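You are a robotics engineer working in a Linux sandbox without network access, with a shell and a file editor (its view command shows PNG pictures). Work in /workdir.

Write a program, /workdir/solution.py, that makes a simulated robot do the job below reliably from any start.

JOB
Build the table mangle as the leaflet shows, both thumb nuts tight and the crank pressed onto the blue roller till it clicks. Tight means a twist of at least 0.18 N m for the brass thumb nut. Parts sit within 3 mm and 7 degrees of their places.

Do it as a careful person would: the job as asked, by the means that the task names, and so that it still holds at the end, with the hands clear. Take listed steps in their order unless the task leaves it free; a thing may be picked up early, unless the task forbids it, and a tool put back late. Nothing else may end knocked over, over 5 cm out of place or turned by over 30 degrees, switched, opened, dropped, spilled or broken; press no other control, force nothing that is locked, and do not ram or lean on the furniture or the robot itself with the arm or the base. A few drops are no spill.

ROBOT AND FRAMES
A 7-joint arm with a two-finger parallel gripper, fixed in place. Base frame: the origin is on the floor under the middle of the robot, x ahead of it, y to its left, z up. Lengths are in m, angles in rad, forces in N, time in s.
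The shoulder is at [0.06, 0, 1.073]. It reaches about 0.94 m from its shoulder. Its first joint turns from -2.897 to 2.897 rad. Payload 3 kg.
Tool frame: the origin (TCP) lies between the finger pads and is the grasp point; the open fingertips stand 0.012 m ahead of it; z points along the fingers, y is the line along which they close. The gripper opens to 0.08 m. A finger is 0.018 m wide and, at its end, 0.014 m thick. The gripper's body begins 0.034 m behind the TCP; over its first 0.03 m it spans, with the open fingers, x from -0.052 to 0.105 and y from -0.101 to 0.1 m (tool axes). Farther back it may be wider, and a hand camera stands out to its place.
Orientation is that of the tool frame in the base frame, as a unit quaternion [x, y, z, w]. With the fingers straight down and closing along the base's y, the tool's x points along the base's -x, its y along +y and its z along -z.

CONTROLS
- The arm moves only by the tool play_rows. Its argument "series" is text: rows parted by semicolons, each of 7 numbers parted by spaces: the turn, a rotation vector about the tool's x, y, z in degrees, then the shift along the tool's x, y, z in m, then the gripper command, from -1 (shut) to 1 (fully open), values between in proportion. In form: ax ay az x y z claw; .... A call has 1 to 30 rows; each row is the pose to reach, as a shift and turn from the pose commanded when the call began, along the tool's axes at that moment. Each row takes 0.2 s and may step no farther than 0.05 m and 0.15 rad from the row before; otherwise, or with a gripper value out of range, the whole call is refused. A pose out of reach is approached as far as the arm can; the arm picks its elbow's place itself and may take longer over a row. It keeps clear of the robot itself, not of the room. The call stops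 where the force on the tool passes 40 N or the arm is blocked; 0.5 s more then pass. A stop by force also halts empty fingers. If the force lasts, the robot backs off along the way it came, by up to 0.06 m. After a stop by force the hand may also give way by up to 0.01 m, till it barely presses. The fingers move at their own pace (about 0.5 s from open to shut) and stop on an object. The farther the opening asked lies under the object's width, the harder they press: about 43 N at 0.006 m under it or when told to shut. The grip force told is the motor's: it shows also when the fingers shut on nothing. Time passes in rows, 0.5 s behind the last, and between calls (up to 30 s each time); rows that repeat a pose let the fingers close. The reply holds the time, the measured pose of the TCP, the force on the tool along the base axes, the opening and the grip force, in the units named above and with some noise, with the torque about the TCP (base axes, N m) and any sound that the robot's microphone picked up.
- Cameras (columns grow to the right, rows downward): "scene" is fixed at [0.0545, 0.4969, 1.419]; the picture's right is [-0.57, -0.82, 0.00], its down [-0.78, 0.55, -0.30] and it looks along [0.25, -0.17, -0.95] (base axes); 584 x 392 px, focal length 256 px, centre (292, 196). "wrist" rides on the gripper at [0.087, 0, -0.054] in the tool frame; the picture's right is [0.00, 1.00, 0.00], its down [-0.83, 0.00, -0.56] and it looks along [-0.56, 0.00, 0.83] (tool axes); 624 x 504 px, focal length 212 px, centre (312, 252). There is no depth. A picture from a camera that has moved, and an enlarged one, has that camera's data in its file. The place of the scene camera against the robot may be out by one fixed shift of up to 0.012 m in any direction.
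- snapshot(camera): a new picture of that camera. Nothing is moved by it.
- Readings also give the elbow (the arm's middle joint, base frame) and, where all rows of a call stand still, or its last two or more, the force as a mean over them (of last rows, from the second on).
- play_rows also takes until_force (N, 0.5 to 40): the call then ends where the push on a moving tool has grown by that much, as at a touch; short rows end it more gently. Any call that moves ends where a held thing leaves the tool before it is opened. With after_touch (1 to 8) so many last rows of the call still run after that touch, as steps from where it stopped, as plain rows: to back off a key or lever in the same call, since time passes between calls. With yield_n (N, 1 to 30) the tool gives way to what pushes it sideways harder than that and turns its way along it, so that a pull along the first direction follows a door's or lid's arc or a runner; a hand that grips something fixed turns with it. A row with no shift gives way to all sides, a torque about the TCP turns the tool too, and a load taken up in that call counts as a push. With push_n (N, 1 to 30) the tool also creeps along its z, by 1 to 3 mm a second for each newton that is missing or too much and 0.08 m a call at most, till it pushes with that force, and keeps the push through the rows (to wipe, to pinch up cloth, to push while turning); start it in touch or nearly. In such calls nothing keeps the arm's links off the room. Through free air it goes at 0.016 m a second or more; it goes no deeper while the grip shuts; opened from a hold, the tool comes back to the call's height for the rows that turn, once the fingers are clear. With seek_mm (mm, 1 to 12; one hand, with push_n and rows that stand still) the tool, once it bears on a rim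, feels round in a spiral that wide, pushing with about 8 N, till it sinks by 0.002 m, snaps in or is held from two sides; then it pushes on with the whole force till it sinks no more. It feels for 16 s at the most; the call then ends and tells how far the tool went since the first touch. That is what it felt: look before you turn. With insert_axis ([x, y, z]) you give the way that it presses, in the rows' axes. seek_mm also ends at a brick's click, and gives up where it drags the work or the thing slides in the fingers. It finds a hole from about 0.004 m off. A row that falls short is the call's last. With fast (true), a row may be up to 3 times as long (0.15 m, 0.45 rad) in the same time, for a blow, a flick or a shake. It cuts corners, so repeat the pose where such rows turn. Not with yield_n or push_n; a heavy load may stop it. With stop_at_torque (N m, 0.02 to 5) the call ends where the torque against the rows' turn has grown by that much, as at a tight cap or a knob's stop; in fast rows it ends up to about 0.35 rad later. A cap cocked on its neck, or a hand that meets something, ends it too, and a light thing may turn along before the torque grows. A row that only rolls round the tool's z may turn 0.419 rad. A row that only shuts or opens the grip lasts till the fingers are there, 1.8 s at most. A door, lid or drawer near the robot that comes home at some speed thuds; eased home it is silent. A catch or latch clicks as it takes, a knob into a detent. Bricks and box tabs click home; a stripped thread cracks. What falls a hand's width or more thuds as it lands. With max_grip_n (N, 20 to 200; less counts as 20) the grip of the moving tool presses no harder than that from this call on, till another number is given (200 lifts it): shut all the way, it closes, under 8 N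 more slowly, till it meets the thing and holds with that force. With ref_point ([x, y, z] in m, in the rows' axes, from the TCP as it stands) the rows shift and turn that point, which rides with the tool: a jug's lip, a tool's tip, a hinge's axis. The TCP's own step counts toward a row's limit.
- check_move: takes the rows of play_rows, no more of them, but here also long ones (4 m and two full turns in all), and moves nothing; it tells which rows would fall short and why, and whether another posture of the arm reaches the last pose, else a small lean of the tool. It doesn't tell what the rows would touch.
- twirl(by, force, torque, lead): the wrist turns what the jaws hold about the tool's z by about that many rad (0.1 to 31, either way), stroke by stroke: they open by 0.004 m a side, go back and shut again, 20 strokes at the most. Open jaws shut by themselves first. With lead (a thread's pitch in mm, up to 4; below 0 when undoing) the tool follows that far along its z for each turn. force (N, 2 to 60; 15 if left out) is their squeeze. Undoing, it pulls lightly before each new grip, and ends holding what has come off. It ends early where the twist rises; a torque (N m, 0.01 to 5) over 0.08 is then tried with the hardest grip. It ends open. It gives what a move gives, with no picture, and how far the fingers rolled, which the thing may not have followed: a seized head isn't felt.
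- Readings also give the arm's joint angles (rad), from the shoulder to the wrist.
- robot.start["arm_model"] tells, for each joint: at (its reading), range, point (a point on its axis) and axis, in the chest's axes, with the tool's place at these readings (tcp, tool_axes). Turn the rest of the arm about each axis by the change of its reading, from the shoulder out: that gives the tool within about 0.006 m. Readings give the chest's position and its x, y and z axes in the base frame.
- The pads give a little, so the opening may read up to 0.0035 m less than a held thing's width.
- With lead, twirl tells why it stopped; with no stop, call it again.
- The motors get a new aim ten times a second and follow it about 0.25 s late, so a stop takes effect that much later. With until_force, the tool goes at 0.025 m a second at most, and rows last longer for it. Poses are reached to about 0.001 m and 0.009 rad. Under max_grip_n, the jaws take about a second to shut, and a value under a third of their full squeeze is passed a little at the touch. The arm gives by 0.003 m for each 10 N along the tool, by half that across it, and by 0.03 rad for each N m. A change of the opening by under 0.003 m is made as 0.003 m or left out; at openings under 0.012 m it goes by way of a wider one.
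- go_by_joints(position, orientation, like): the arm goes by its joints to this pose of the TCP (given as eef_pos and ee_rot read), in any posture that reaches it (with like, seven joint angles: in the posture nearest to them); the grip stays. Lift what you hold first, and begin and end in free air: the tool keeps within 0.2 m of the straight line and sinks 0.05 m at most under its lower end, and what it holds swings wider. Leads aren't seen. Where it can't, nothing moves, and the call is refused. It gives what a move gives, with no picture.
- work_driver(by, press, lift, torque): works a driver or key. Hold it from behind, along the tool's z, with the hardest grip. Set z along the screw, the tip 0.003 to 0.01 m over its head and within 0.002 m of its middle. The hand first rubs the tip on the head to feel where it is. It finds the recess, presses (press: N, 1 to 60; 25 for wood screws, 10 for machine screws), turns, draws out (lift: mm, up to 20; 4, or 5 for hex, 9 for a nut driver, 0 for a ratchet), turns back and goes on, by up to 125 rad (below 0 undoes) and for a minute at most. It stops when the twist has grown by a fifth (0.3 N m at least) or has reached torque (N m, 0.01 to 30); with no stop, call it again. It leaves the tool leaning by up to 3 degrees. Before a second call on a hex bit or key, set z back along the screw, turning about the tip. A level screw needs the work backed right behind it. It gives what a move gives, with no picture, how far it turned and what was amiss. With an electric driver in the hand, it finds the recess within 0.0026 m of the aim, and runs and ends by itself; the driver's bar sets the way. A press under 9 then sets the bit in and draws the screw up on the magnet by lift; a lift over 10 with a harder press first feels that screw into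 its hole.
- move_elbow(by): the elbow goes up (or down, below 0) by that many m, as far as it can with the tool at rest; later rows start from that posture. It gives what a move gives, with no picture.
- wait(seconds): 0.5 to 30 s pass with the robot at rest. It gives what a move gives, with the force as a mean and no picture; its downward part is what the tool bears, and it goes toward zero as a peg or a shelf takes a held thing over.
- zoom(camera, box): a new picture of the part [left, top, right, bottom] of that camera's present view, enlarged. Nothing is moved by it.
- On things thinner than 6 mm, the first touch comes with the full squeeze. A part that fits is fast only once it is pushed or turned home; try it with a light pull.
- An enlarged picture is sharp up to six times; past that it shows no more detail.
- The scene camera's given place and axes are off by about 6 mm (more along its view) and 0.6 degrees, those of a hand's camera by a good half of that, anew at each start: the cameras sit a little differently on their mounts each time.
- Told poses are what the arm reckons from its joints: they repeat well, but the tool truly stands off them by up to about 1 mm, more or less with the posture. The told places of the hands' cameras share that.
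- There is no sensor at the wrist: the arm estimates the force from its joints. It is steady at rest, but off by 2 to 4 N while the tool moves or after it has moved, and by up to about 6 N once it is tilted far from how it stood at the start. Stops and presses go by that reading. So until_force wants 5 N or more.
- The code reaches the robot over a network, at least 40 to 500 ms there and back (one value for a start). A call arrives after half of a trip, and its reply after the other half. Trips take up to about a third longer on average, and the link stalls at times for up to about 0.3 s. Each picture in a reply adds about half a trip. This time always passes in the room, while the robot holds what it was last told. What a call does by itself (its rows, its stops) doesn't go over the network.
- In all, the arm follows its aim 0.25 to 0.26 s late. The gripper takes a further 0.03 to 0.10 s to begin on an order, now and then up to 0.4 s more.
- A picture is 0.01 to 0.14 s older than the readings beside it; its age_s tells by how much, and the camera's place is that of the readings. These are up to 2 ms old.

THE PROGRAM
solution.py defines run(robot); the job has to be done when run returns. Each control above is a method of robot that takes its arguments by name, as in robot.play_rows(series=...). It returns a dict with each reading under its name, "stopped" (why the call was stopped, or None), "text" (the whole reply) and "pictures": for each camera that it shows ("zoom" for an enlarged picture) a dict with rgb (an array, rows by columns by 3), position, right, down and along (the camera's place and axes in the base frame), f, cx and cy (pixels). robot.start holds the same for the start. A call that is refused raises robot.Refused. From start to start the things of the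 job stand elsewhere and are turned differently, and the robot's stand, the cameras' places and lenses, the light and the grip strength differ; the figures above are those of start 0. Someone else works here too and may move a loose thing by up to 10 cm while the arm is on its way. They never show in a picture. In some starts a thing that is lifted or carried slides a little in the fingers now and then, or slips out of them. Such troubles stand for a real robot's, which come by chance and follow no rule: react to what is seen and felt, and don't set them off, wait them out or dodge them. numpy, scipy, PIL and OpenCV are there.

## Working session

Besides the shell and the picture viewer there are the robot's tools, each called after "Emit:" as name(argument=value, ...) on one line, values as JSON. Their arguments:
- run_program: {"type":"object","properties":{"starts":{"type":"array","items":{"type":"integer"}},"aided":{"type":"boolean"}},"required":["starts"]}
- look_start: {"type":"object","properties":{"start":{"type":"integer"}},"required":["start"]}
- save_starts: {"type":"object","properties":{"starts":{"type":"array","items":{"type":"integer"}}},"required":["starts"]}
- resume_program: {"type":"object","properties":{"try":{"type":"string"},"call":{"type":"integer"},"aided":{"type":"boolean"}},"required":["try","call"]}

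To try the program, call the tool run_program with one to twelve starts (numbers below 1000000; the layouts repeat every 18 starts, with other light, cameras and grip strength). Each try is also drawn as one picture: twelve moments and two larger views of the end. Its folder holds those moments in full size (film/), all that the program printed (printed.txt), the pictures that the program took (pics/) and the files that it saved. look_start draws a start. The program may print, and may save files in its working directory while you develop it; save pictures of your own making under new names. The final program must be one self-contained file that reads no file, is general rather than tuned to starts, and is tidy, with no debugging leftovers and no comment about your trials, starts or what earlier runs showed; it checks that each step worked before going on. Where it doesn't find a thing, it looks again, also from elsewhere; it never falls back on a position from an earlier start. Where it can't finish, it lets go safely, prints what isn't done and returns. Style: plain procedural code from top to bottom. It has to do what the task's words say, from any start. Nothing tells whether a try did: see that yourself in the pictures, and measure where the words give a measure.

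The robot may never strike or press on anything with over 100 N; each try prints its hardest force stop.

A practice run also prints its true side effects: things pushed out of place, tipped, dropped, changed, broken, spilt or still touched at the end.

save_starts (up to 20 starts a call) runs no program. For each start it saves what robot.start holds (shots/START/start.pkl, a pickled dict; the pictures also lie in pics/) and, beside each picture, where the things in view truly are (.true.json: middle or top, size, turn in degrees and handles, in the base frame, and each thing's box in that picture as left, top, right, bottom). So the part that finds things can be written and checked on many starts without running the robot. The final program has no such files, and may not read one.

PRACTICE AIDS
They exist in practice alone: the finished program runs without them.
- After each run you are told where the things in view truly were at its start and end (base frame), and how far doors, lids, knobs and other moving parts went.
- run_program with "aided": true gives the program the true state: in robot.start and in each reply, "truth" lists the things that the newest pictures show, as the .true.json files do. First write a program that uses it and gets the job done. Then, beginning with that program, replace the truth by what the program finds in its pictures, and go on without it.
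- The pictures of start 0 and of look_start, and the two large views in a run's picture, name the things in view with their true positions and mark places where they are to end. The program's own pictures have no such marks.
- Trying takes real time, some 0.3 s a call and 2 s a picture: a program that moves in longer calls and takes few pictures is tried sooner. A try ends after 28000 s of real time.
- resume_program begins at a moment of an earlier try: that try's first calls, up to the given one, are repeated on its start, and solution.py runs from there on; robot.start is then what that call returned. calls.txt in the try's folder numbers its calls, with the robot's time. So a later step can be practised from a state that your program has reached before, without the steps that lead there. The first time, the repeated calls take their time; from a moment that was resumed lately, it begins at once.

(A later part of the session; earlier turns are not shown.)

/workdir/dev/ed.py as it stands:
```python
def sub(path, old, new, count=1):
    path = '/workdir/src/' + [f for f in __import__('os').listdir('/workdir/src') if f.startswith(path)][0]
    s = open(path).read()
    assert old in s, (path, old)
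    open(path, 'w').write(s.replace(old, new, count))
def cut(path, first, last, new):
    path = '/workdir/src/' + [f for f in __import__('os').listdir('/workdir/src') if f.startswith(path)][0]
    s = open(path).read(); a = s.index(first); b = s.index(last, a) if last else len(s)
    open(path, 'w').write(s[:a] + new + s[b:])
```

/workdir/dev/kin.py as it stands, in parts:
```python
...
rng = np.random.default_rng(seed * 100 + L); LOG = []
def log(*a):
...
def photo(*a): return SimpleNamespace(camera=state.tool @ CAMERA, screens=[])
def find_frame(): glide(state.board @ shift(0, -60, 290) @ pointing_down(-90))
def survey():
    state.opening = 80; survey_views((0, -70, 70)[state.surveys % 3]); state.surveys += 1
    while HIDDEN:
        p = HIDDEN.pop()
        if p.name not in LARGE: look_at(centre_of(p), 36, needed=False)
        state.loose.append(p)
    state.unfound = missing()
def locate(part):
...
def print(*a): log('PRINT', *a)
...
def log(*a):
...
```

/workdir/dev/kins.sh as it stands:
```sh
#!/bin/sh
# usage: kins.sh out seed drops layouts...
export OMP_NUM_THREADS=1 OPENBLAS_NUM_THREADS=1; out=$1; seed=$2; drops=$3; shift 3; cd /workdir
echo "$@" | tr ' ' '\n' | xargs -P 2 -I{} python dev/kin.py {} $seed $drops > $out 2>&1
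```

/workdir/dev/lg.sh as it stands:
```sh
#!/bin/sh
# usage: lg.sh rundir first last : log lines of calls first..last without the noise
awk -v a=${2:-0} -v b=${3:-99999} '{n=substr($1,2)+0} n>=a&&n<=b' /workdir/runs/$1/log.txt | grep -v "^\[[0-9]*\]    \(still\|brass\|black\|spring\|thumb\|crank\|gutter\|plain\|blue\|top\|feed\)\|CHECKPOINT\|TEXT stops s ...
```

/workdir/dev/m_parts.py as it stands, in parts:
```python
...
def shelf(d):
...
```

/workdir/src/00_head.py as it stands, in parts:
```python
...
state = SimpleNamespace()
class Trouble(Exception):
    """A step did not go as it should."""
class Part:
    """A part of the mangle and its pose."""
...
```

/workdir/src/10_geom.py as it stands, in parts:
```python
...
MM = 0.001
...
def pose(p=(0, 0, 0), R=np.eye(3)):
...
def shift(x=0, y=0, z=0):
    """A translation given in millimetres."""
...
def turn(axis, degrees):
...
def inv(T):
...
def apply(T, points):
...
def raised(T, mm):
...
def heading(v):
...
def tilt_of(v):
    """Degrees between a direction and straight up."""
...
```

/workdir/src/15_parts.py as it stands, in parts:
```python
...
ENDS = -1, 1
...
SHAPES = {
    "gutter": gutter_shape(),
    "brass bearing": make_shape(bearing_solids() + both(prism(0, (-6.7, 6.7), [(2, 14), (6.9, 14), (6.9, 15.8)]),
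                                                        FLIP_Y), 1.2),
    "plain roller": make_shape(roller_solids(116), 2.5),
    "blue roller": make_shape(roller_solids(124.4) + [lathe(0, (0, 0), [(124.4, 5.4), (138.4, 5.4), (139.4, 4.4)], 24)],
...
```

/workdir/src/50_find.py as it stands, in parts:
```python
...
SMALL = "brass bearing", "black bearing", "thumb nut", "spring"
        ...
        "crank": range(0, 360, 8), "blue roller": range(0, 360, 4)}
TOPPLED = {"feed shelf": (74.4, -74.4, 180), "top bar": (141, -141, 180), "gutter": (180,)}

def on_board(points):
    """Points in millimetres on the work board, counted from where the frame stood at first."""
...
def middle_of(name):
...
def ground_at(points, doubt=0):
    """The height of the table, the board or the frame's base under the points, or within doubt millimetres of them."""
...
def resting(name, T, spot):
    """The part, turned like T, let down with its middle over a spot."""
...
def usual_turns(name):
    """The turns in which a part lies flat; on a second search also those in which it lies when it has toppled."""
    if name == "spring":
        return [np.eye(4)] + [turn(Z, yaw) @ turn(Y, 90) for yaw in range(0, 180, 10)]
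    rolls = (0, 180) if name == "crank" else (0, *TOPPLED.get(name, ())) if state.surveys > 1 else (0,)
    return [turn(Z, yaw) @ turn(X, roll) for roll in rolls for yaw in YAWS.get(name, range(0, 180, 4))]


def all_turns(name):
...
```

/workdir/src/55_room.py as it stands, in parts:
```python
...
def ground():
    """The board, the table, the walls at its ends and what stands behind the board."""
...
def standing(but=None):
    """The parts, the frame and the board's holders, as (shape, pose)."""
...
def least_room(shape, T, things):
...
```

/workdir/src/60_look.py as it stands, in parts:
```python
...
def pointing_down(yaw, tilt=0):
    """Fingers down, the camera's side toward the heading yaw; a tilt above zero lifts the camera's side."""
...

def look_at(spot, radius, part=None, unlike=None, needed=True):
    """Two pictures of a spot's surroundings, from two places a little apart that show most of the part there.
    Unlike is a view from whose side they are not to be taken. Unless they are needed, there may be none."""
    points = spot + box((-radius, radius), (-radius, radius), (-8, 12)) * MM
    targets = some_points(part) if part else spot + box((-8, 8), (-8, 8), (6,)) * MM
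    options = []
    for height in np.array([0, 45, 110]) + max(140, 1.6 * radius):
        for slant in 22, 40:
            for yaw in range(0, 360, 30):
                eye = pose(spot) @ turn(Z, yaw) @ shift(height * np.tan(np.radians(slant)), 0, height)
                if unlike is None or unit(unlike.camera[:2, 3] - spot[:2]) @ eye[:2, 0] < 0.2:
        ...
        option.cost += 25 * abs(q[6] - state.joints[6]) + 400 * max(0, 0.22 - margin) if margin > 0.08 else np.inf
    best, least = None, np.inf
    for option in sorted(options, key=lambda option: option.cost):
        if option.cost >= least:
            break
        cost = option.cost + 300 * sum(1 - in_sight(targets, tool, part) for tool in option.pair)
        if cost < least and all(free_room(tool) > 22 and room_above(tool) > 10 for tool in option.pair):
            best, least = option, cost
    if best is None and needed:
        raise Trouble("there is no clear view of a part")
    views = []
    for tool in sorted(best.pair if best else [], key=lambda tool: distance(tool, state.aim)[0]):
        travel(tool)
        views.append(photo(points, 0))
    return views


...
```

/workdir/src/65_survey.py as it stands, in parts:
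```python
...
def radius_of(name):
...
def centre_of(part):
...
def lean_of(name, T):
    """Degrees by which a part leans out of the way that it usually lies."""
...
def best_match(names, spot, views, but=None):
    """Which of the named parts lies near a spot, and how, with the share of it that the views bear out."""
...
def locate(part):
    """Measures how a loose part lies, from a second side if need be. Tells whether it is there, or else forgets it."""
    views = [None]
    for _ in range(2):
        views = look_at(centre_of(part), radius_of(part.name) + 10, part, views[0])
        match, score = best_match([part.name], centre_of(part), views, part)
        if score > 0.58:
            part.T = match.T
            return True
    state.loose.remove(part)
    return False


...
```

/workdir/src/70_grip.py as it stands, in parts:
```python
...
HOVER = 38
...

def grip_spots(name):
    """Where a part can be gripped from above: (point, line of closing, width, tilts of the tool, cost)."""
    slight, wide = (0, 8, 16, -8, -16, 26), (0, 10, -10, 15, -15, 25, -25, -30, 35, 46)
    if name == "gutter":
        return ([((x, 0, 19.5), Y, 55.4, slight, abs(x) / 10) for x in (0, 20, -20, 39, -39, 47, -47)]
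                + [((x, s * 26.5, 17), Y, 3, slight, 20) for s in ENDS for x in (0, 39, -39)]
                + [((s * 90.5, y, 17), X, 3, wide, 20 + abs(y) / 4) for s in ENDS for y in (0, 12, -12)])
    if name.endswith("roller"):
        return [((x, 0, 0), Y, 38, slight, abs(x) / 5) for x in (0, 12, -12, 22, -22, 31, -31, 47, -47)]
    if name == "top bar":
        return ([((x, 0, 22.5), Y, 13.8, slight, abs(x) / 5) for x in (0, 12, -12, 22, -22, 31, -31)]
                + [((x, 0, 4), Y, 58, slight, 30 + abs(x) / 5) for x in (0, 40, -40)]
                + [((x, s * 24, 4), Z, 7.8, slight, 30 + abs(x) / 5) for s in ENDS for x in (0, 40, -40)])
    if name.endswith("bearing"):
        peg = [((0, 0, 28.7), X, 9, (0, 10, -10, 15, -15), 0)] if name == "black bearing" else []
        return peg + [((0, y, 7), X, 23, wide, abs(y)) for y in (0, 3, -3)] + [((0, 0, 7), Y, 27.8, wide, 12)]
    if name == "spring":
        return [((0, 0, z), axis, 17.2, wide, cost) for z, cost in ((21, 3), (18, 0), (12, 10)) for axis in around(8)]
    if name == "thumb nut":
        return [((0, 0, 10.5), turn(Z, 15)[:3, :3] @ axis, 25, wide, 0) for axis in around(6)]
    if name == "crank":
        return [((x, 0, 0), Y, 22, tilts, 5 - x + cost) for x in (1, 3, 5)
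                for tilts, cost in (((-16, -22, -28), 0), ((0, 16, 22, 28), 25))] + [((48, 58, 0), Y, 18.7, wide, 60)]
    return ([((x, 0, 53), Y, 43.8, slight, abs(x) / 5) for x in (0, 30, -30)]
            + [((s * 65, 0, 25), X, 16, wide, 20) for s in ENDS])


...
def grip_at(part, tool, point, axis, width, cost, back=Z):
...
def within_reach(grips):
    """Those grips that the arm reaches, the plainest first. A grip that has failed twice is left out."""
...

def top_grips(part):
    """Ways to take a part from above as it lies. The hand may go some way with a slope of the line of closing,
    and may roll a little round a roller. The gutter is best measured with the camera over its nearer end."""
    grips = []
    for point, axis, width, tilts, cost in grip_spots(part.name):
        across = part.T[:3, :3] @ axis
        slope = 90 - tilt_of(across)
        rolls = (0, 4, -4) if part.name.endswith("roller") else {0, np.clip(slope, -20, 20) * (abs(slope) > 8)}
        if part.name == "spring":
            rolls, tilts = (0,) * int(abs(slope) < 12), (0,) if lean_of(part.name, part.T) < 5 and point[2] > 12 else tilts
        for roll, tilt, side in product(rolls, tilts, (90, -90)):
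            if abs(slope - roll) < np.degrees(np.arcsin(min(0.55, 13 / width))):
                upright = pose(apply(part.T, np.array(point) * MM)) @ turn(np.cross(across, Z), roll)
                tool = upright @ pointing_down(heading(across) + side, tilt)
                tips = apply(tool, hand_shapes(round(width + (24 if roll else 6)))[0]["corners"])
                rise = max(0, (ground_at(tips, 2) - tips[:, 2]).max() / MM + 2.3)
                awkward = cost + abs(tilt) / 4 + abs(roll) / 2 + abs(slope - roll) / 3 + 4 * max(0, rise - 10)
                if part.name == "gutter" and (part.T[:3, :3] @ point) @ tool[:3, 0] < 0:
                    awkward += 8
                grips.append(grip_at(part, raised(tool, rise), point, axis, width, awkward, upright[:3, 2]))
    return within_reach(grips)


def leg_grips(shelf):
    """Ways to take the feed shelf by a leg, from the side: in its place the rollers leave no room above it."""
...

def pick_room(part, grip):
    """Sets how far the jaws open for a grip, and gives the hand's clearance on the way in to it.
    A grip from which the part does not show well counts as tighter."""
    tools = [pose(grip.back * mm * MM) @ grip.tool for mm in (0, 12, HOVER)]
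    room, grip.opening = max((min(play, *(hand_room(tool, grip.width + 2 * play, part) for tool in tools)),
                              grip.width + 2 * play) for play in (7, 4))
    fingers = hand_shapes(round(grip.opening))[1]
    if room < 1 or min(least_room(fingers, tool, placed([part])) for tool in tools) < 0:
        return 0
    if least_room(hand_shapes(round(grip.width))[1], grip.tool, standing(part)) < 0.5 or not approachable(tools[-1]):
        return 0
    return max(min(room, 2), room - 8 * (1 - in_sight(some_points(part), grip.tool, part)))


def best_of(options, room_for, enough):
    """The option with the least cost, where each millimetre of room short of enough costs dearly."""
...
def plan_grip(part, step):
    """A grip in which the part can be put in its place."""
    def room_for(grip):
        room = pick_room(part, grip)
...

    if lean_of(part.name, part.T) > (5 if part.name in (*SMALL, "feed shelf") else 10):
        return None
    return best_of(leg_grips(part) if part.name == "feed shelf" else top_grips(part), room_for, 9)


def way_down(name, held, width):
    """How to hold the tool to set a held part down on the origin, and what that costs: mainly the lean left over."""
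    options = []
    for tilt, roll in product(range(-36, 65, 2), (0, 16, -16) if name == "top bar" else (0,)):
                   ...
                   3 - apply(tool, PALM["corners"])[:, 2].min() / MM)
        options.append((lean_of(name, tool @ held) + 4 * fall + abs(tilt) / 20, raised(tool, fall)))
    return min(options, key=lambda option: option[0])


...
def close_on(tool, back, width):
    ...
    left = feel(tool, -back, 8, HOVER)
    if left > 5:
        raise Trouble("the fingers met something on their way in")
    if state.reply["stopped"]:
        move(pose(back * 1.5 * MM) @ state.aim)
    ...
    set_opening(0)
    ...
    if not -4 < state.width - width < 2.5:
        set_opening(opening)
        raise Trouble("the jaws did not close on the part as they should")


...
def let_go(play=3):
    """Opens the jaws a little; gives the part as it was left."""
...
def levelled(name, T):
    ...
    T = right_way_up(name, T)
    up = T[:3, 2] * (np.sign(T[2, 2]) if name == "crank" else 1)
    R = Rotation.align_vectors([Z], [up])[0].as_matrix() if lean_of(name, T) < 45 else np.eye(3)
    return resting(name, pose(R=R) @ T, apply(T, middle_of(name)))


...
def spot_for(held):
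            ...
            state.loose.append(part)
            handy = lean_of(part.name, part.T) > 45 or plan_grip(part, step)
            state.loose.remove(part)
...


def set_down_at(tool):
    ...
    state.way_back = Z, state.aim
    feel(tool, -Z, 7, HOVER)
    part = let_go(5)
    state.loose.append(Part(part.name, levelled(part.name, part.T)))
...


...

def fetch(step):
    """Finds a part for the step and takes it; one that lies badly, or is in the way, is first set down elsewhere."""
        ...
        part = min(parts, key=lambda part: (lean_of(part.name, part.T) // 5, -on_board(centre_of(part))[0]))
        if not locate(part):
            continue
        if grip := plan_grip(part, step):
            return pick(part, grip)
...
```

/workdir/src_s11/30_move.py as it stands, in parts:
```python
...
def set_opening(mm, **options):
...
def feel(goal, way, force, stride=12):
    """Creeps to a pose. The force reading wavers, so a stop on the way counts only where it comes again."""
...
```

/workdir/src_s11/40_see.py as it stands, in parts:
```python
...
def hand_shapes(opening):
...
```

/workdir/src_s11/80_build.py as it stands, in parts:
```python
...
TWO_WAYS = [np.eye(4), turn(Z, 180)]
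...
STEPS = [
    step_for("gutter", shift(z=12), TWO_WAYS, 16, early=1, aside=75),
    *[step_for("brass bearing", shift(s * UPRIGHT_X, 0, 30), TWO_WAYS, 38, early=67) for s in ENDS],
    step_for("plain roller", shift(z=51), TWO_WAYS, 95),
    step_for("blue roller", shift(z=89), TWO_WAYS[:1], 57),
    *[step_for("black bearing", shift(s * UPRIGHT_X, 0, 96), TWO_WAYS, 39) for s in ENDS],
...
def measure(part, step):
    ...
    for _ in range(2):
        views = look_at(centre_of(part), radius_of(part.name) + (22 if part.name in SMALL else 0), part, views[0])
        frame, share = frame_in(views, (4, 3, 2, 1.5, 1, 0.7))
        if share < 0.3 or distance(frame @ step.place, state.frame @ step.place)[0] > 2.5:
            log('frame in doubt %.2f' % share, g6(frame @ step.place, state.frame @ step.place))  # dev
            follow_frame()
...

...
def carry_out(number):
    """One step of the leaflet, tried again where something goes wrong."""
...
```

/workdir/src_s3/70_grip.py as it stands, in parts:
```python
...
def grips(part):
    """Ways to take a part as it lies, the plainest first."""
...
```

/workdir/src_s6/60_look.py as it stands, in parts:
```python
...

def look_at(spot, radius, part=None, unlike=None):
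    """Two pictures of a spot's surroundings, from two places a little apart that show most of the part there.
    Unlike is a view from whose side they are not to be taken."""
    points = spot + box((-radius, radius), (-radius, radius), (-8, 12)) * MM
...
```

```bash
cd /workdir; cat > /tmp/e1.py <<'EOF'
exec(open('/workdir/dev/ed.py').read())
sub('50', '''TOPPLED = {"feed shelf": (74.4, -74.4, 180), "top bar": (141, -141, 180), "gutter": (180,)}''',
 '''SHELF_ON_SIDE = 74.4
TOPPLED = {"feed shelf": (SHELF_ON_SIDE, -SHELF_ON_SIDE, 180), "top bar": (141, -141, 180), "gutter": (180,)}''')
sub('70', '''def grip_spots(name):
    """Where a part can be gripped from above: (point, line of closing, width, tilts of the tool, cost)."""
''', '''def grip_spots(part):
    """Where a part can be gripped from above: (point, line of closing, width, tilts of the tool, cost)."""
    name = part.name
''')
sub('70', '''    return ([((x, 0, 53), Y, 43.8, slight, abs(x) / 5) for x in (0, 30, -30)]
            + [((s * 65, 0, 25), X, 16, wide, 20) for s in ENDS])
''', '''    if lean_of(name, part.T) < 30:
        return [((x, 0, 53), Y, 43.8, slight, abs(x) / 5) for x in (0, 30, -30)]
    return [((s * 65, 0, z), X, 16, wide + (-38,), abs(z - 25) / 2) for s in ENDS for z in (25, 14, 8)]
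''')
sub('70', 'grip_spots(part.name)', 'grip_spots(part)')
sub('70', '''                tips = apply(tool, hand_shapes(round(width + (24 if roll else 6)))[0]["corners"])
                rise = max(0, (ground_at(tips, 2) - tips[:, 2]).max() / MM + 2.3)
''', '''                rise = too_low(tool, width + (24 if roll else 6))
''')
sub('70', '''def top_grips(part):''', '''def too_low(tool, opening):
    """By how many millimetres the tool has to rise for the fingertips to keep off the ground."""
    tips = apply(tool, hand_shapes(round(opening))[0]["corners"])
    return max(0, (ground_at(tips, 2) - tips[:, 2]).max() / MM + 2.3)


def top_grips(part):''')
cut('70', '    grips = []\n    for side in TWO_WAYS:', 'def pick_room', '''    grips = []
    for side, end, yaw in product(TWO_WAYS, ENDS, (25, 12, 0)):
        leg = side @ shift(end * 65, 0, 29)
        held_at = leg @ turn(Z, end * yaw) @ shift(y=-6) @ pointing_down(90, 62)
        tool = shelf.T @ held_at
        if tilt_of(-tool[:3, 2]) < 68 and not too_low(tool, 36):
            grips.append(grip_at(shelf, tool, leg[:3, 3] / MM, held_at[:3, 1], 16, 25 - yaw, -tool[:3, 2]))
    return within_reach(grips)


''')
sub('70', '''    if lean_of(part.name, part.T) > (5 if part.name in (*SMALL, "feed shelf") else 10):
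        return None
    return best_of(leg_grips(part) if part.name == "feed shelf" else top_grips(part), room_for, 9)
''', '''    if part.name == "feed shelf":
        return best_of(leg_grips(part), room_for, 9)
    if lean_of(part.name, part.T) < (5 if part.name in SMALL else 10):
        return best_of(top_grips(part), room_for, 9)
    return None
''')
sub('70', '''    """How to hold the tool to set a held part down on the origin, and what that costs: mainly the lean left over."""''',
'''    """How to hold the tool to set a held part down on the origin, and what that costs: mainly the lean left over.
    The feed shelf would topple from a lean, so it is laid on its side where it cannot be stood up."""''')
sub('70', '''        options.append((lean_of(name, tool @ held) + 4 * fall + abs(tilt) / 20, raised(tool, fall)))''',
'''        lean = lean_of(name, tool @ held)
        if name == "feed shelf" and lean > 5:
            lean = 15 + abs(lean - SHELF_ON_SIDE)
        options.append((lean + 4 * fall + abs(tilt) / 20, raised(tool, fall)))''')
cut('70', '    up = T[:3, 2] * (np.sign', '    return resting(name, pose(R=R)', '''    rolls = (0, 180) if name == "crank" else (0, *TOPPLED.get(name, ()))
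    up = min(((T @ turn(X, -roll))[:3, 2] for roll in rolls), key=tilt_of)
    R = Rotation.align_vectors([Z], [up])[0].as_matrix() if tilt_of(up) < 45 else np.eye(3)
''')
sub('70', 'handy = lean_of(part.name, part.T) > 45 or plan_grip(part, step)', 'handy = plan_grip(part, step)')
sub('70', '''def fetch(step):''', '''def shelf_in_mind(part):
    """The feed shelf is tall and tippy: before the hand goes down near it, it is looked at. Tells whether it is there."""
    return all(locate(other) for other in list(state.loose) if other is not part and other.name == "feed shelf"
               and np.linalg.norm(centre_of(other) - centre_of(part)) < 0.32)


def fetch(step):''')
sub('70', '''        if not locate(part):
            continue
        if grip := plan_grip''', '''        if not (locate(part) and shelf_in_mind(part)):
            continue
        if grip := plan_grip''')
sub('70', '''    if left > 5:
        raise Trouble("the fingers met''', '''    if left > 5:
        state.unfound = None
        raise Trouble("the fingers met''')
sub('70', '''        set_opening(opening)
        raise Trouble("the jaws''', '''        set_opening(opening)
        state.unfound = None
        raise Trouble("the jaws''')
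sub('70', '''    feel(tool, -Z, 7, HOVER)
    part = let_go(5)''', '''    if feel(tool, -Z, 7, HOVER) > 4:
        state.unfound = None
    part = let_go(5)''')
sub('65', '''        views = look_at(centre_of(part), radius_of(part.name) + 10, part, views[0])
        match, score = best_match([part.name], centre_of(part), views, part)
''', '''        if not (views := look_at(centre_of(part), radius_of(part.name) + 10, part, views[0])):
            break
        match, score = best_match([part.name], centre_of(part), views, part)
''')
# look_at never raises; callers cope with no views
sub('60', '''def look_at(spot, radius, part=None, unlike=None, needed=True):
    """Two pictures of a spot's surroundings, from two places a little apart that show most of the part there.
    Unlike is a view from whose side they are not to be taken. Unless they are needed, there may be none."""''',
'''def look_at(spot, radius, part=None, unlike=None):
    """Two pictures of a spot's surroundings, from two places a little apart that show most of the part there;
    none where the camera cannot get there. Unlike is a view from whose side they are not to be taken."""''')
sub('60', '''    if best is None and needed:
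        raise Trouble("there is no clear view of a part")
''', '')
sub('65', ', needed=False)', ')', 5)
sub('80', '''        views = look_at(centre_of(part), radius_of(part.name) + (22 if part.name in SMALL else 0), part, views[0])
''', '''        views = look_at(centre_of(part), radius_of(part.name) + (22 if part.name in SMALL else 0), part, views[0])
        if not views:
            break
''')
EOF
python /tmp/e1.py; grep -n "needed" src/*.py dev/kin.py; sed -i 's/, needed=False//' dev/kin.py
python - <<'EOF'
s=open('/workdir/dev/kin.py').read()
s=s.replace('''try:
    find_frame()
    for k in range(len(STEPS)):
''','''def topple(mode):
    sh = [p for p in state.loose if p.name == 'feed shelf'][0]; state.loose.remove(sh)
    for _ in range(500):
        if mode == 'lean':
            R = turn(X, -58); T = state.frame @ pose(np.array([rng.uniform(-15, 15), -67, 22]) * MM - R[:3, :3] @ middle_of(sh.name), R[:3, :3]); break
        R = turn(Z, rng.uniform(0, 360)) @ turn(X, float(mode))
        T = resting(sh.name, R, apply(state.board, np.array([rng.uniform(-330, 330), rng.uniform(-250, -90), 0]) * MM))
        if least_room(SHAPES[sh.name], T, standing()) > 0: break
    sh.T = T; state.loose.append(sh); log('!  TOPPLED', mode, on_board(centre_of(sh)).round(), 'yaw %.0f' % heading((inv(state.board) @ T)[:, 0]))
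try:
    find_frame()
    if os.environ.get('SHELF'):
        survey(); state.loose = [p for p in state.loose if p.name == 'feed shelf']
        state.built = [Part(s.name, state.frame @ s.place @ turn(X, -90 * (s.name == 'crank'))) for s in STEPS[:-1]]; state.unfound = []
        for mode in os.environ['SHELF'].split():
            topple(mode); n = len(LOG)
            try: carry_out(13); r = 'ok'
            except Exception as e: r = 'FAIL %s' % e
            builtins.print(L, r, [s[:70] for s in LOG[n - 1:] if s.split()[0] in ('!', '!!', 'grip', 'put', 'TROUBLE', 'seat')], 'detours', sum('DETOUR' in s for s in LOG[n:]), flush=True)
            del LOG[:]
            if state.held: state.loose.append(Part(state.held.name, state.frame)); state.held = None
            if len(state.built) == 14: state.loose.append(state.built.pop())
        sys.exit()
    for k in range(len(STEPS)):
''')
open('/workdir/dev/kin.py','w').write(s)
EOF
SHELF="lean 74.4 74.4 74.4 180 180" sh dev/kins.sh /tmp/k1 0 0 0 2 11 5; cat /tmp/k1 | cut -c1-420
```

```text
dev/kin.py:79:        if p.name not in LARGE: look_at(centre_of(p), 36, needed=False)
0 ok ['!  TOPPLED lean [  4. -67.  22.] yaw 0', 'grip feed shelf [65  0 25] [1. 0. 0.] tilt -25 30', 'put down feed shelf [ 102.57 -227.63   21.31] tilt -8 lean 75', 'grip feed shelf [-65.   0.  29.] [ 0.98 -0.21  0.  ] tilt -12 30', 'seat room 11.9'] detours 0
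2 ok ['!  TOPPLED lean [ -7. -67.  22.] yaw 0', 'grip feed shelf [-65   0  25] [1. 0. 0.] tilt -25 30', 'put down feed shelf [  13.29 -178.23   21.31] tilt -8 lean 75', 'grip feed shelf [-65.   0.  29.] [ 0.98 -0.21  0.  ] tilt -12 30', 'seat room 11.9'] detours 0
2 ok ['!  TOPPLED 74.4 [ 151. -220.   15.] yaw -54', 'grip feed shelf [-65.   0.  29.] [-0.98 -0.21  0.  ] tilt -12 30', 'seat room 9.1'] detours 0
0 ok ['!  TOPPLED 74.4 [-303. -247.   15.] yaw 142', 'grip feed shelf [-65.   0.  29.] [-0.91 -0.42  0.  ] tilt -10 30', 'seat room 11.9'] detours 0
0 ok ['!  TOPPLED 74.4 [ 152. -222.   15.] yaw 57', 'grip feed shelf [65. -0. 29.] [-0.98  0.21  0.  ] tilt -12 30', 'seat room 11.9'] detours 0
0 ok ['!  TOPPLED 74.4 [  27. -202.   15.] yaw -4', 'grip feed shelf [65. -0. 29.] [-0.98  0.21  0.  ] tilt -12 30', 'seat room 11.9'] detours 0
2 ok ['!  TOPPLED 74.4 [-149. -145.   15.] yaw 110', 'grip feed shelf [-65.   0.  29.] [-0.98 -0.21  0.  ] tilt -12 30', 'seat room 9.1'] detours 1
2 ok ['!  TOPPLED 74.4 [ -51. -149.   15.] yaw -29', 'grip feed shelf [-65   0  25] [1. 0. 0.] tilt 0 30', 'put down feed shelf [-104.87 -175.04   14.43] tilt 0 lean 74', 'grip feed shelf [-65.   0.  29.] [-0.98 -0.21  0.  ] tilt -12 30', 'seat room 9.1'] detours 0
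0 ok ['!  TOPPLED 180 [-125. -172.   28.] yaw -126', 'grip feed shelf [-65   0  25] [1. 0. 0.] tilt -38 30', 'put down feed shelf [ -53.55 -196.02   20.12] tilt 56 lean 86', 'grip feed shelf [-65.   0.  29.] [ 0.98 -0.21  0.  ] tilt -12 30', 'seat room 11.9'] detours 0
2 ok ['!  TOPPLED 180 [ 121. -187.   28.] yaw 78', 'grip feed shelf [65  0 25] [1. 0. 0.] tilt -38 30', 'put down feed shelf [ 195.   -237.06   20.12] tilt 56 lean 86', 'grip feed shelf [65. -0. 29.] [-0.98  0.21  0.  ] tilt -12 30', 'seat room 11.9'] detours 0
0 ok ['!  TOPPLED 180 [-118. -155.   40.] yaw -109', 'grip feed shelf [65  0 25] [1. 0. 0.] tilt -38 30', 'put down feed shelf [ 163.55 -196.02   20.12] tilt 56 lean 86', 'grip feed shelf [-65.   0.  29.] [ 0.98 -0.21  0.  ] tilt -12 30', 'seat room 11.9'] detours 0
2 ok ['!  TOPPLED 180 [-102. -168.   28.] yaw 157', 'grip feed shelf [-65   0  14] [1. 0. 0.] tilt -38 30', 'put down feed shelf [  13.25 -189.55   19.35] tilt 56 lean 86', 'grip feed shelf [65. -0. 29.] [-0.98  0.21  0.  ] tilt -12 30', 'seat room 11.9'] detours 0
11 ok ['!  TOPPLED lean [-11. -67.  22.] yaw 0', 'grip feed shelf [65  0 25] [1. 0. 0.] tilt -25 30', 'put down feed shelf [ -22.57 -192.37   21.31] tilt -8 lean 75', 'grip feed shelf [65.  0. 29.] [ 1. -0.  0.] tilt -12 30', 'seat room 8.3'] detours 0
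11 ok ['!  TOPPLED 74.4 [  67. -245.   15.] yaw -45', 'grip feed shelf [65. -0. 29.] [-0.91  0.42  0.  ] tilt -10 30', 'seat room 11.9'] detours 0
5 ok ['!  TOPPLED lean [  9. -67.  22.] yaw 0', 'grip feed shelf [65  0 25] [1. 0. 0.] tilt -25 30', 'put down feed shelf [ 102.57 -227.63   21.31] tilt -8 lean 75', 'grip feed shelf [-65.   0.  29.] [ 0.98 -0.21  0.  ] tilt -12 30', 'seat room 11.9'] detours 1
5 ok ['!  TOPPLED 74.4 [  10. -204.   15.] yaw -24', 'grip feed shelf [65. -0. 29.] [-0.98  0.21  0.  ] tilt -12 30', 'seat room 11.9'] detours 0
11 ok ['!  TOPPLED 74.4 [ 283. -239.   15.] yaw -172', 'grip feed shelf [65  0 25] [1. 0. 0.] tilt 0 30', 'put down feed shelf [  66.48 -195.92   14.43] tilt 0 lean 74', 'grip feed shelf [-65.   0.  29.] [-1.  0.  0.] tilt -12 30', 'seat room 8.3'] detours 0
5 ok ['!  TOPPLED 74.4 [ -77. -185.   15.] yaw 64', 'grip feed shelf [-65   0  25] [1. 0. 0.] tilt 0 30', 'put down feed shelf [-113.52 -224.08   14.43] tilt 0 lean 74', 'grip feed shelf [65. -0. 29.] [-0.98  0.21  0.  ] tilt -12 30', 'seat room 11.9'] detours 0
5 ok ['!  TOPPLED 74.4 [ 262. -115.   15.] yaw 36', 'grip feed shelf [65. -0. 29.] [-0.98  0.21  0.  ] tilt -12 30', 'seat room 11.9'] detours 0
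11 ok ['!  TOPPLED 74.4 [ 296. -150.   15.] yaw -178', 'grip feed shelf [65  0 25] [1. 0. 0.] tilt 0 30', 'put down feed shelf [  66.48 -195.92   14.43] tilt 0 lean 74', 'grip feed shelf [-65.   0.  29.] [-1.  0.  0.] tilt -12 30', 'seat room 8.3'] detours 0
5 ok ['!  TOPPLED 180 [  -5. -142.   28.] yaw -174', 'grip feed shelf [65  0 25] [1. 0. 0.] tilt -30 30', 'put down feed shelf [ 163.55 -196.02   22.97] tilt 58 lean 92', 'grip feed shelf [-65.   0.  29.] [ 0.98 -0.21  0.  ] tilt -12 30', 'seat room 11.9'] detours 0
5 ok ['!  TOPPLED 180 [  37. -207.   28.] yaw 67', 'grip feed shelf [65  0 25] [1. 0. 0.] tilt -38 30', 'put down feed shelf [ 133.55 -223.98   20.12] tilt 56 lean 86', 'grip feed shelf [65. -0. 29.] [-0.98  0.21  0.  ] tilt -12 30', 'seat room 11.9'] detours 0
11 ok ['!  TOPPLED 180 [   8. -144.   40.] yaw -92', 'grip feed shelf [65  0 25] [1. 0. 0.] tilt -38 30', 'put down feed shelf [ 192.02 -229.67   20.12] tilt 56 lean 86', 'grip feed shelf [65.  0. 29.] [ 1. -0.  0.] tilt -12 30', 'seat room 8.3'] detours 0
11 ok ['!  TOPPLED 180 [   8. -119.   28.] yaw 16', 'grip feed shelf [65  0 25] [1. 0. 0.] tilt -38 30', 'put down feed shelf [  28.04 -223.88   20.12] tilt 56 lean 86', 'grip feed shelf [-65.   0.  29.] [-0.98 -0.21  0.  ] tilt -12 30', 'seat room 11.9'] detours 0
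```

```bash
cd /workdir; ls runs/037_start98/cp* runs/037_start102/cp* | tr '\n' ' '; cat dev/resume.sh; sh dev/lg.sh 037_start98 625 668 170; sh dev/lg.sh 037_start102 580 660 170
```

```text
runs/037_start102/cp012.pkl runs/037_start102/cp018.pkl runs/037_start102/cp056.pkl runs/037_start102/cp092.pkl runs/037_start102/cp118.pkl runs/037_start102/cp144.pkl runs/037_start102/cp178.pkl runs/037_start102/cp210.pkl runs/037_start102/cp240.pkl runs/037_start102/cp333.pkl runs/037_start102/cp361.pkl runs/037_start102/cp389.pkl runs/037_start102/cp423.pkl runs/037_start102/cp480.pkl runs/037_start102/cp484.pkl runs/037_start102/cp553.pkl runs/037_start102/cp589.pkl runs/037_start102/cp593.pkl runs/037_start102/cp597.pkl runs/037_start102/cp603.pkl runs/037_start102/cp607.pkl runs/037_start102/cp627.pkl runs/037_start102/cp631.pkl runs/037_start102/cp637.pkl runs/037_start102/cp641.pkl runs/037_start102/cp645.pkl runs/037_start102/cp649.pkl runs/037_start102/cp653.pkl runs/037_start102/cp657.pkl runs/037_start102/cp663.pkl runs/037_start102/cp667.pkl runs/037_start102/cp671.pkl runs/037_start102/cp675.pkl runs/037_start102/cp681.pkl runs/037_start102/cp685.pkl runs/037_start102/cp689.pkl runs/037_start102/cp693.pkl runs/037_start102/cp697.pkl runs/037_start102/cp701.pkl runs/037_start102/cp707.pkl runs/037_start102/cp711.pkl runs/037_start102/cp717.pkl runs/037_start102/cp722.pkl runs/037_start102/cp725.pkl runs/037_start102/cp728.pkl runs/037_start102/cp731.pkl runs/037_start98/cp012.pkl runs/037_start98/cp018.pkl runs/037_start98/cp022.pkl runs/037_start98/cp039.pkl runs/037_start98/cp055.pkl runs/037_start98/cp064.pkl runs/037_start98/cp068.pkl runs/037_start98/cp073.pkl runs/037_start98/cp078.pkl runs/037_start98/cp082.pkl runs/037_start98/cp086.pkl runs/037_start98/cp094.pkl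 runs/037_start98/cp098.pkl runs/037_start98/cp102.pkl runs/037_start98/cp137.pkl runs/037_start98/cp163.pkl runs/037_start98/cp189.pkl runs/037_start98/cp193.pkl runs/037_start98/cp198.pkl runs/037_start98/cp205.pkl runs/037_start98/cp218.pkl runs/037_start98/cp222.pkl runs/037_start98/cp240.pkl runs/037_start98/cp242.pkl runs/037_start98/cp284.pkl runs/037_start98/cp316.pkl runs/037_start98/cp346.pkl runs/037_start98/cp392.pkl runs/037_start98/cp422.pkl runs/037_start98/cp450.pkl runs/037_start98/cp484.pkl runs/037_start98/cp523.pkl runs/037_start98/cp569.pkl runs/037_start98/cp605.pkl runs/037_start98/cp626.pkl runs/037_start98/cp632.pkl runs/037_start98/cp636.pkl runs/037_start98/cp642.pkl runs/037_start98/cp646.pkl runs/037_start98/cp650.pkl runs/037_start98/cp654.pkl runs/037_start98/cp658.pkl runs/037_start98/cp662.pkl runs/037_start98/cp666.pkl runs/037_start98/cp670.pkl runs/037_start98/cp674.pkl runs/037_start98/cp680.pkl runs/037_start98/cp684.pkl runs/037_start98/cp688.pkl runs/037_start98/cp692.pkl runs/037_start98/cp696.pkl runs/037_start98/cp700.pkl runs/037_start98/cp704.pkl runs/037_start98/cp710.pkl runs/037_start98/cp714.pkl runs/037_start98/cp718.pkl runs/037_start98/cp722.pkl runs/037_start98/cp726.pkl runs/037_start98/cp730.pkl runs/037_start98/cp734.pkl runs/037_start98/cp738.pkl #!/bin/sh
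# usage: resume.sh checkpoint.pkl extra.py
cd /workdir; cp="$1"; shift; cat src/[0-8]*.py dev/devlib.py "$@" > solution.py; echo "CP = '$(base64 -w0 $cp)'" >> solution.py; python -c "import solution"
[626]    TEXT stopped in row 1: the held thing left the tool; the commanded pose is now the measured one
[626] TROUBLE the feed shelf has slipped out of the fingers
[632] SITS feed shelf 0.33 [ 0.1  1.  -2.1] 1.5 truth [ 11.4 -15.  -17.9] T58 frame [ 0.3 -0.3 -0.2]
[636] SITS feed shelf 0.44 [0.4 0.9 0.1] 0.6 truth [ 11.4 -15.  -17.9] T58 frame [ 0.6  0.  -0. ]
[642] frame in survey 0.69 [ 0.3 -0.5  0.5 -0.   0.   0. ]
[642]    large feed shelf 0.49 [  7. -37.  40.]
[646] match None 0.50 [  7. -37.  40.] None truth feed shelf T58 [18.7 24.1 17.5]
[650] match None 0.50 [  7. -37.  40.] None truth feed shelf T58 [18.7 24.1 17.5]
[650] survey, large done; missing ['feed shelf']
[650] spot [ 16. -46.  20.] len 164 area 1411 ['feed shelf'] []
[654] match feed shelf 0.66 [ -7. -27.  49.] lean 26 truth plain roller T90 [-23.2 -14.7  -2.6]
[654] spot [-34. -49.  20.] len 78 area 579 ['feed shelf'] []
[658] match feed shelf 0.56 [ -2. -27.  49.] lean 26 truth plain roller T90 [-19.8 -18.7  -2.6]
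[658] spot [ 55. -48.  20.] len 76 area 564 ['feed shelf'] []
[662] match feed shelf 0.55 [ 18. -68.  31.] lean 60 truth feed shelf T58 [ 4.6 -5.2  9. ]
[662] spot [ 76. -84.   8.] len 29 area 540 [] []
[662] spot [-53. -86.   8.] len 32 area 504 [] []
[662] spot [155.  -6.   8.] len 65 area 190 ['feed shelf'] []
[666] match None 0.50 [155.  -6.   8.] None truth crank T90 [ -8.1  -4.5 -53.3]
[666] spot [ 80. -46.  20.] len 36 area 179 [] []
[666] spot [-10. -50.  20.] len 30 area 117 [] []
[666] spot [-90. -40.  20.] len 21 area 83 [] []
[666] spot [134.  -9.   8.] len 24 area 46 [] []
[666] spot [-65. -45.  20.] len 28 area 41 [] []
[666] spot [181.   2.   8.] len 28 area 41 [] []
[666] survey done; missing []
[666] TROUBLE the feed shelf does not sit as it should
[580] press [122.48  -1.11  94.1 ] [ 4.38  0.14 -2.5 ] 
[581]    TEXT heard: snap
[581] press [121.42  -0.33  93.9 ] [ 4.67 -0.    0.2 ]  snap
[589] SITS crank 0.80 [ 0.2 -0.  -0.7] 0.8 truth [  0.5 -24.6 -28. ] T90 frame [ 0.1 -0.5  0.1]
[589] ===== 13 feed shelf
[593] match None 0.50 [-271. -266.   25.] None truth feed shelf T179 [-130.4  -36.8   -4.5]
[597] match None 0.50 [-271. -266.   25.] None truth feed shelf T179 [-130.4  -36.8   -4.5]
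[603] frame in survey 0.76 [-0.2 -0.2 -1.   0.   0.   0. ]
[603]    large feed shelf 0.59 [-198. -148.   20.]
[607] match feed shelf 0.59 [-204. -149.   31.] lean 176 truth feed shelf T179 [-0.4 -1.5  1.1]
[607] survey, large done; missing []
[607] survey done; missing []
[611] match feed shelf 0.88 [-205. -148.   31.] lean 178 truth feed shelf T179 [ 0.2 -0.1  0.9]
[611] grip feed shelf [ 0  0 53] [0. 1. 0.] tilt -16 57.8
[613] hover fit 0.86 [-0.  -0.4  0.   0.1  0.2 -0. ]
[615] feel 30.0 left -0.6 F [ 1.3 -0.3  1.6] None [-0.5  0.1 -0.6 -0.1  0.1  0.1]
[616] gripped w 43.1 of 43.8 F [ 0.8 -0.5  2.9] [-0.3  0.4 -0.5 -0.   0.1  0.1]
[617] swung 0.92/0.91 [-0.7  0.   0.4  0.2  0.9  0.2]
[617] in hand 0.92/0.92 w 43.1 [-0.4  0.1 -0.2  0.2  0.1  0.1] [-0.4  0.1 -0.2  0.3  0.2  0.1]
[618] put down feed shelf [ -35.25 -235.92   85.16] tilt 64 lean 101
[621] feel 20.0 left 0.2 F [ 1.9 -2.1 -0.1] None [-0.6  0.   0.2 -0.  -0.1 -0.1]
[627] match None 0.50 [ -21. -240.   89.] None truth feed shelf T180 [ 51.5 -87.2  61.1]
[631] match None 0.50 [ -21. -240.   89.] None truth feed shelf T180 [ 51.5 -87.2  61.1]
[637] frame in survey 0.80 [-0.5 -0.1 -0.2 -0.  -0.  -0. ]
[637]    large feed shelf 0.55 [-128. -284.   29.]
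[641] match None 0.50 [-128. -284.   29.] None truth feed shelf T180 [-55.8 -41.9   1.8]
[645] match None 0.50 [-128. -284.   29.] None truth feed shelf T180 [-55.8 -41.9   1.8]
[645] survey, large done; missing ['feed shelf']
[645] spot [-130. -213.    8.] len 211 area 6066 ['feed shelf'] []
[649] match None 0.50 [-130. -213.    8.] None truth feed shelf T180 [ -6.8   9.6 -19.7]
[649] spot [-113. -215.    8.] len 189 area 4905 ['feed shelf'] []
[653] match None 0.50 [-113. -215.    8.] None truth feed shelf T180 [  3.2  -4.3 -19.7]
[653] spot [ -55. -231.    8.] len 55 area 1177 [] []
[653] spot [-186. -198.    8.] len 54 area 820 [] []
[653] spot [-209. -199.    8.] len 52 area 750 [] []
[653] spot [-162. -203.    8.] len 62 area 704 ['feed shelf'] []
[657] match None 0.50 [-162. -203.    8.] None truth feed shelf T180 [-22.3  38.5 -19.7]
[657] spot [ -93. -220.    8.] len 53 area 360 [] []
[657] spot [177.   2.   8.] len 42 area 114 [] []
[657] spot [133.  -3.   8.] len 22 area 72 [] []
[657] survey done; missing ['feed shelf']
[657] TROUBLE no feed shelf was found
```

```bash
cd /workdir; cat runs/03[3-7]_*/log.txt | grep SITS | python -c "
import sys,re,collections
d=collections.defaultdict(list)
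for l in sys.stdin:
    m=re.match(r'\[\d+\] SITS (.*?) (\d\.\d\d) ',l); d[m.group(1)].append(float(m.group(2)))
for k,v in d.items(): v.sort(); print(k,len(v),v[:12],'median',v[len(v)//2])
"; sh dev/resume.sh runs/037_start98/cp626.pkl
```

```text
gutter 29 [0.79, 0.8, 0.8, 0.82, 0.83, 0.84, 0.84, 0.85, 0.85, 0.85, 0.86, 0.87] median 0.88
brass bearing 55 [0.66, 0.71, 0.79, 0.8, 0.84, 0.85, 0.85, 0.86, 0.86, 0.86, 0.86, 0.86] median 0.89
plain roller 39 [0.78, 0.81, 0.84, 0.85, 0.85, 0.85, 0.85, 0.86, 0.86, 0.86, 0.87, 0.87] median 0.9
blue roller 99 [0.67, 0.72, 0.81, 0.81, 0.82, 0.82, 0.83, 0.83, 0.83, 0.83, 0.84, 0.84] median 0.89
black bearing 54 [0.63, 0.75, 0.87, 0.89, 0.89, 0.89, 0.89, 0.9, 0.9, 0.9, 0.91, 0.91] median 0.93
spring 42 [0.38, 0.42, 0.48, 0.48, 0.49, 0.49, 0.5, 0.5, 0.51, 0.51, 0.52, 0.52] median 0.56
top bar 24 [0.75, 0.77, 0.78, 0.79, 0.79, 0.8, 0.81, 0.81, 0.82, 0.82, 0.83, 0.83] median 0.83
thumb nut 48 [0.92, 0.92, 0.92, 0.93, 0.94, 0.94, 0.95, 0.95, 0.95, 0.95, 0.95, 0.95] median 0.95
crank 26 [0.42, 0.43, 0.49, 0.52, 0.52, 0.54, 0.55, 0.56, 0.58, 0.58, 0.59, 0.6] median 0.74
feed shelf 24 [0.33, 0.44, 0.78, 0.81, 0.81, 0.84, 0.85, 0.86, 0.86, 0.87, 0.87, 0.87] median 0.88
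```

Emit:
resume_program(try="037_start98", call=626, aided=true)

```text
start 98: the program ran to its end; ended at 1966 s after 172 calls; force stops 1, the hardest at 40 N; side effects: none; picture: runs/038_start98/film.png
truly, at the start (base frame, m): table mangle frame middle [0.483, 0.455, 0.808], turned -45.0 degrees; mangle gutter middle [0.406, 0.206, 0.737], turned -55.0 degrees; plain roller middle [0.721, 0.247, 0.748], turned -133.0 degrees; drive roller middle [0.676, 0.186, 0.748], turned -136.0 degrees; brass bearing middle [0.07, 0.486, 0.736], turned 142.0 degrees; black bearing middle [0.319, 0.306, 0.741], turned -63.0 degrees; coil spring middle [0.325, 0.537, 0.741], turned -45.0 degrees; brass bearing middle [0.243, 0.421, 0.736], turned 52.0 degrees; black bearing middle [0.119, 0.414, 0.736], turned 74.0 degrees; coil spring middle [0.341, 0.426, 0.741], turned 114.0 degrees; mangle top bar middle [0.319, 0.726, 0.741], turned 105.0 degrees; feed shelf middle [0.148, 0.488, 0.757], turned -45.0 degrees; brass thumb nut middle [0.059, 0.571, 0.737], turned -128.0 degrees; brass thumb nut middle [0.221, 0.648, 0.737], turned 66.0 degrees; black roller crank middle [0.496, 0.059, 0.735], turned 146.0 degrees; grey work board middle [0.431, 0.361, 0.732], turned -45.0 degrees
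truly, at the end (base frame, m): table mangle frame middle [0.483, 0.454, 0.808], turned -45.0 degrees; mangle gutter middle [0.491, 0.461, 0.749], turned 135.0 degrees; plain roller middle [0.489, 0.461, 0.78], turned 45.0 degrees; drive roller middle [0.499, 0.452, 0.818], turned -135.0 degrees; brass bearing middle [0.561, 0.39, 0.766], turned -45.0 degrees; black bearing middle [0.419, 0.531, 0.837], turned -45.0 degrees; brass bearing middle [0.419, 0.532, 0.766], turned -44.0 degrees; black bearing middle [0.559, 0.39, 0.837], turned -45.0 degrees; mangle top bar middle [0.489, 0.461, 0.876], turned -45.0 degrees; feed shelf middle [0.452, 0.424, 0.769], turned -45.0 degrees; brass thumb nut middle [0.546, 0.376, 0.879], turned -150.0 degrees; brass thumb nut middle [0.433, 0.546, 0.879], turned 44.0 degrees; black roller crank middle [0.601, 0.35, 0.789], turned -135.0 degrees; grey work board middle [0.431, 0.361, 0.732], turned -45.0 degrees; mangle leaflet middle [0.684, 0.552, 0.853], turned -52.0 degrees
Trying again: the feed shelf does not sit as it should.
Trying again: the fingers met something on their way in.
Trying again: a move was cut short: stopped in row 2: the force on the tool passed its limit at 40 N (the readings are from after the stop); the commanded pose is now the measured one.
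Trying again: the fingers met something on their way in.
The mangle is built.
```

```bash
cd /workdir; sh dev/lg.sh 038_start98 625 760 200
```

```text
[626] ===== 13 feed shelf
[632] SITS feed shelf 0.32 [ 0.5  1.2 -2.1] 0.8 truth [ 11.4 -15.  -17.9] T58 frame [ 0.2 -0.4  0. ]
[636] SITS feed shelf 0.42 [-0.7  0.8 -2.2] 0.9 truth [ 11.4 -15.  -17.9] T58 frame [ 0.8 -0.   0. ]
[642] frame in survey 0.70 [ 0.1 -0.1  0.4  0.  -0.   0. ]
[642]    large feed shelf 0.58 [ 10. -37.  40.]
[646] match None 0.50 [ 10. -37.  40.] None truth feed shelf T58 [20.2 22.6 17.5]
[650] match None 0.50 [ 10. -37.  40.] None truth feed shelf T58 [20.2 22.6 17.5]
[650] survey, large done; missing ['feed shelf']
[650] spot [ 16. -46.  20.] len 164 area 1277 ['feed shelf'] []
[654] match feed shelf 0.85 [ 11. -68.  23.] lean 57 truth feed shelf T58 [-0.9 -0.5  0.3]
[654] survey done; missing []
[654] TROUBLE the feed shelf does not sit as it should
[658] match feed shelf 0.81 [ 11. -69.  22.] lean 60 truth feed shelf T58 [-1.1 -1.  -0.7]
[658] grip feed shelf [-65   0  25] [1. 0. 0.] tilt -25 30
[660] hover fit 0.71 [ 0.9  0.3 -0.2  0.7 -0.6  0.4]
[662] feel 33.7 left 34.4 F [-1.6 -0.8 -1.6] STOP [ 0.8 -0.1 34.4  0.2  0.  -0. ]
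[663] feel 34.4 left 34.3 F [-1.5 -1.6 -0.2] STOP [ 0.7  0.1 34.3  0.  -0.1 -0.1]
[663] TROUBLE the fingers met something on their way in
[670] frame in survey 0.73 [-0.  -0.1 -0.6  0.  -0.  -0.4]
[670] survey, large done; missing []
[670] survey done; missing []
[674] match feed shelf 0.85 [ 11. -69.  22.] lean 59 truth feed shelf T58 [-1.  -1.  -0.6]
[674] grip feed shelf [65  0 25] [1. 0. 0.] tilt -25 30
[676] hover fit 0.71 [ 0.8  0.4 -0.1 -0.1 -0.1 -0.5]
[677]    TEXT stopped in row 2: the force on the tool passed its limit at 40 N (the readings are from after the stop); the commanded pose is now the measured one
[677] TROUBLE a move was cut short: stopped in row 2: the force on the tool passed its limit at 40 N (the readings are from after the stop); the commanded pose is now the measured one
[682] match feed shelf 0.86 [ 11. -69.  22.] lean 59 truth feed shelf T58 [-1.1 -1.2 -0.8]
[682] grip feed shelf [65  0 14] [1. 0. 0.] tilt -15 30
[684] hover fit 0.70 [ 0.8  0.5 -0.1  0.  -0.2 -0.6]
[686] feel 30.0 left 7.2 F [-1.1 -0.2  0.7] STOP [-0.5  0.   7.2  0.1 -0.1  0.2]
[687] feel 7.2 left 7.2 F [-2.4  0.3 -0.8] STOP [-0.6 -0.1  7.2  0.1 -0.1  0.2]
[687] TROUBLE the fingers met something on their way in
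[694] frame in survey 0.71 [ 0.1 -0.5 -0.6  0.   0.  -0. ]
[694] survey, large done; missing []
[694] survey done; missing []
[698] match feed shelf 0.87 [ 11. -68.  21.] lean 59 truth feed shelf T58 [-0.9 -1.  -0.8]
[698] grip feed shelf [-65   0  14] [1. 0. 0.] tilt -15 30
[700] hover fit 0.67 [0.6 0.3 0.4 0.  0.1 0.4]
[702] feel 30.0 left 1.0 F [-2.8 -1.5  3.4] None [-0.5  0.9  1.   0.1 -0.1 -0. ]
[703] gripped w 15.4 of 16.0 F [-1.9 -3.8  4.7] [ 0.6  0.2  1.2  0.  -0.3 -0. ]
[704] swung 0.75/0.75 [-0.2 -0.1  0.1 -0.1  0.2 -0.3]
[704] in hand 0.75/0.83 w 15.4 [-0.2 -0.1  0.1 -0.1  0.2 -0.3] [-1.1  0.   0.1 -0.3 -0.3  0.2]
[705] put down feed shelf [  75.68 -203.8    18.85] tilt 0 lean 74
[705] DETOUR [ 0.51  0.52  0.12  2.33 -0.32  0.04  0.13] [ 76.49 -79.33  58.88] [  75.68 -203.79   38.85] 20.004478460934283
[705] WAY OUT 5 73.0
[708] feel 20.0 left -0.3 F [-1.9  0.1 -0.6] None [-0.2  0.8 -0.3  0.2  0.2 -0.1]
[714] match feed shelf 0.79 [  10. -210.   16.] lean 74 truth feed shelf T74 [-0.4 -1.  -0.7]
[714] grip feed shelf [65. -0. 29.] [-0.98  0.21  0.  ] tilt -12 30
[717] hover fit 0.79 [ 0.7 -0.5  0.  -0.3 -0.3  0.4]
[719] feel 30.0 left -0.4 F [-1.6  0.   2.2] None [-0.6  0.7 -0.7 -0.3 -0.   0.2]
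[720] gripped w 15.0 of 16.0 F [-2.   0.4  1.9] [ 0.2  0.9 -0.5 -0.3  0.1  0.2]
[721] swung 0.87/0.87 [-0.7 -0.2  0.  -0.1  0.1  0.2]
[721] in hand 0.87/0.96 w 15.0 [-0.7 -0.2  0.  -0.1  0.1  0.2] [-1.  -0.1 -0.6  0.3 -0.5 -0.1]
[722] seat room 11.9
[723] elbow 0.016 [ 0.56  0.35  0.42  2.5  -0.62  0.64 -2.59] [-0.4  0.2 -0.9 -0.2 -0.1  0.2]
[725] swung 0.59/0.48 [-0.8 -0.  -0.5  0.2 -1.5 -0.1]
[725] in hand 0.59/0.96 w 15.0 [ 0.  -0.   0.   0.  -0.1 -0. ] [ 1.4  0.1 -0.4  0.6  0.1 -0. ]
[726] frame here 0.88 [ 0.6  0.5  0.9  0.   0.  -0. ]
[732] feel 48.0 left -0.7 F [-1.9 -2.6 -2.5] None [-0.2  0.7  0.3 -0.1  0.3 -0. ]
[733] frame here 0.88 [ 0.7  0.1  0.9  0.1 -0.  -0. ]
[737] feel 30.6 left -0.0 F [-2.3 -1.   0.2] None [-0.   0.  -0.  -0.   0.3 -0.2]
[744] SITS feed shelf 0.97 [-0.1 -0.5 -0.7] 0.4 truth [-0.6 -0.1  0.1] T0 frame [0.2 0.  0. ]
[748] SITS blue roller 0.87 [ 0.7  0.5 -1.1] 0.1 truth [ 1.   0.9 -0. ] T90 frame [ 0.2 -0.   0.5]
[752] SITS gutter 0.82 [0.3 1.6 0.7] 0.6 truth [0.7 1.6 1. ] T0 frame [ 0.5 -0.2  0.2]
[755] elbow 0.016 [ 0.7   0.72  0.27  1.48 -0.22  0.97 -3.16] [-0.   0.9 -1.  -0.1  0.1 -0.1]
[757] SITS brass bearing 0.93 [-0.6  0.4 -0.3] 1.1 truth [-0.4  0.7 -0.9] T0 frame [0.4 0.1 0.8]
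```

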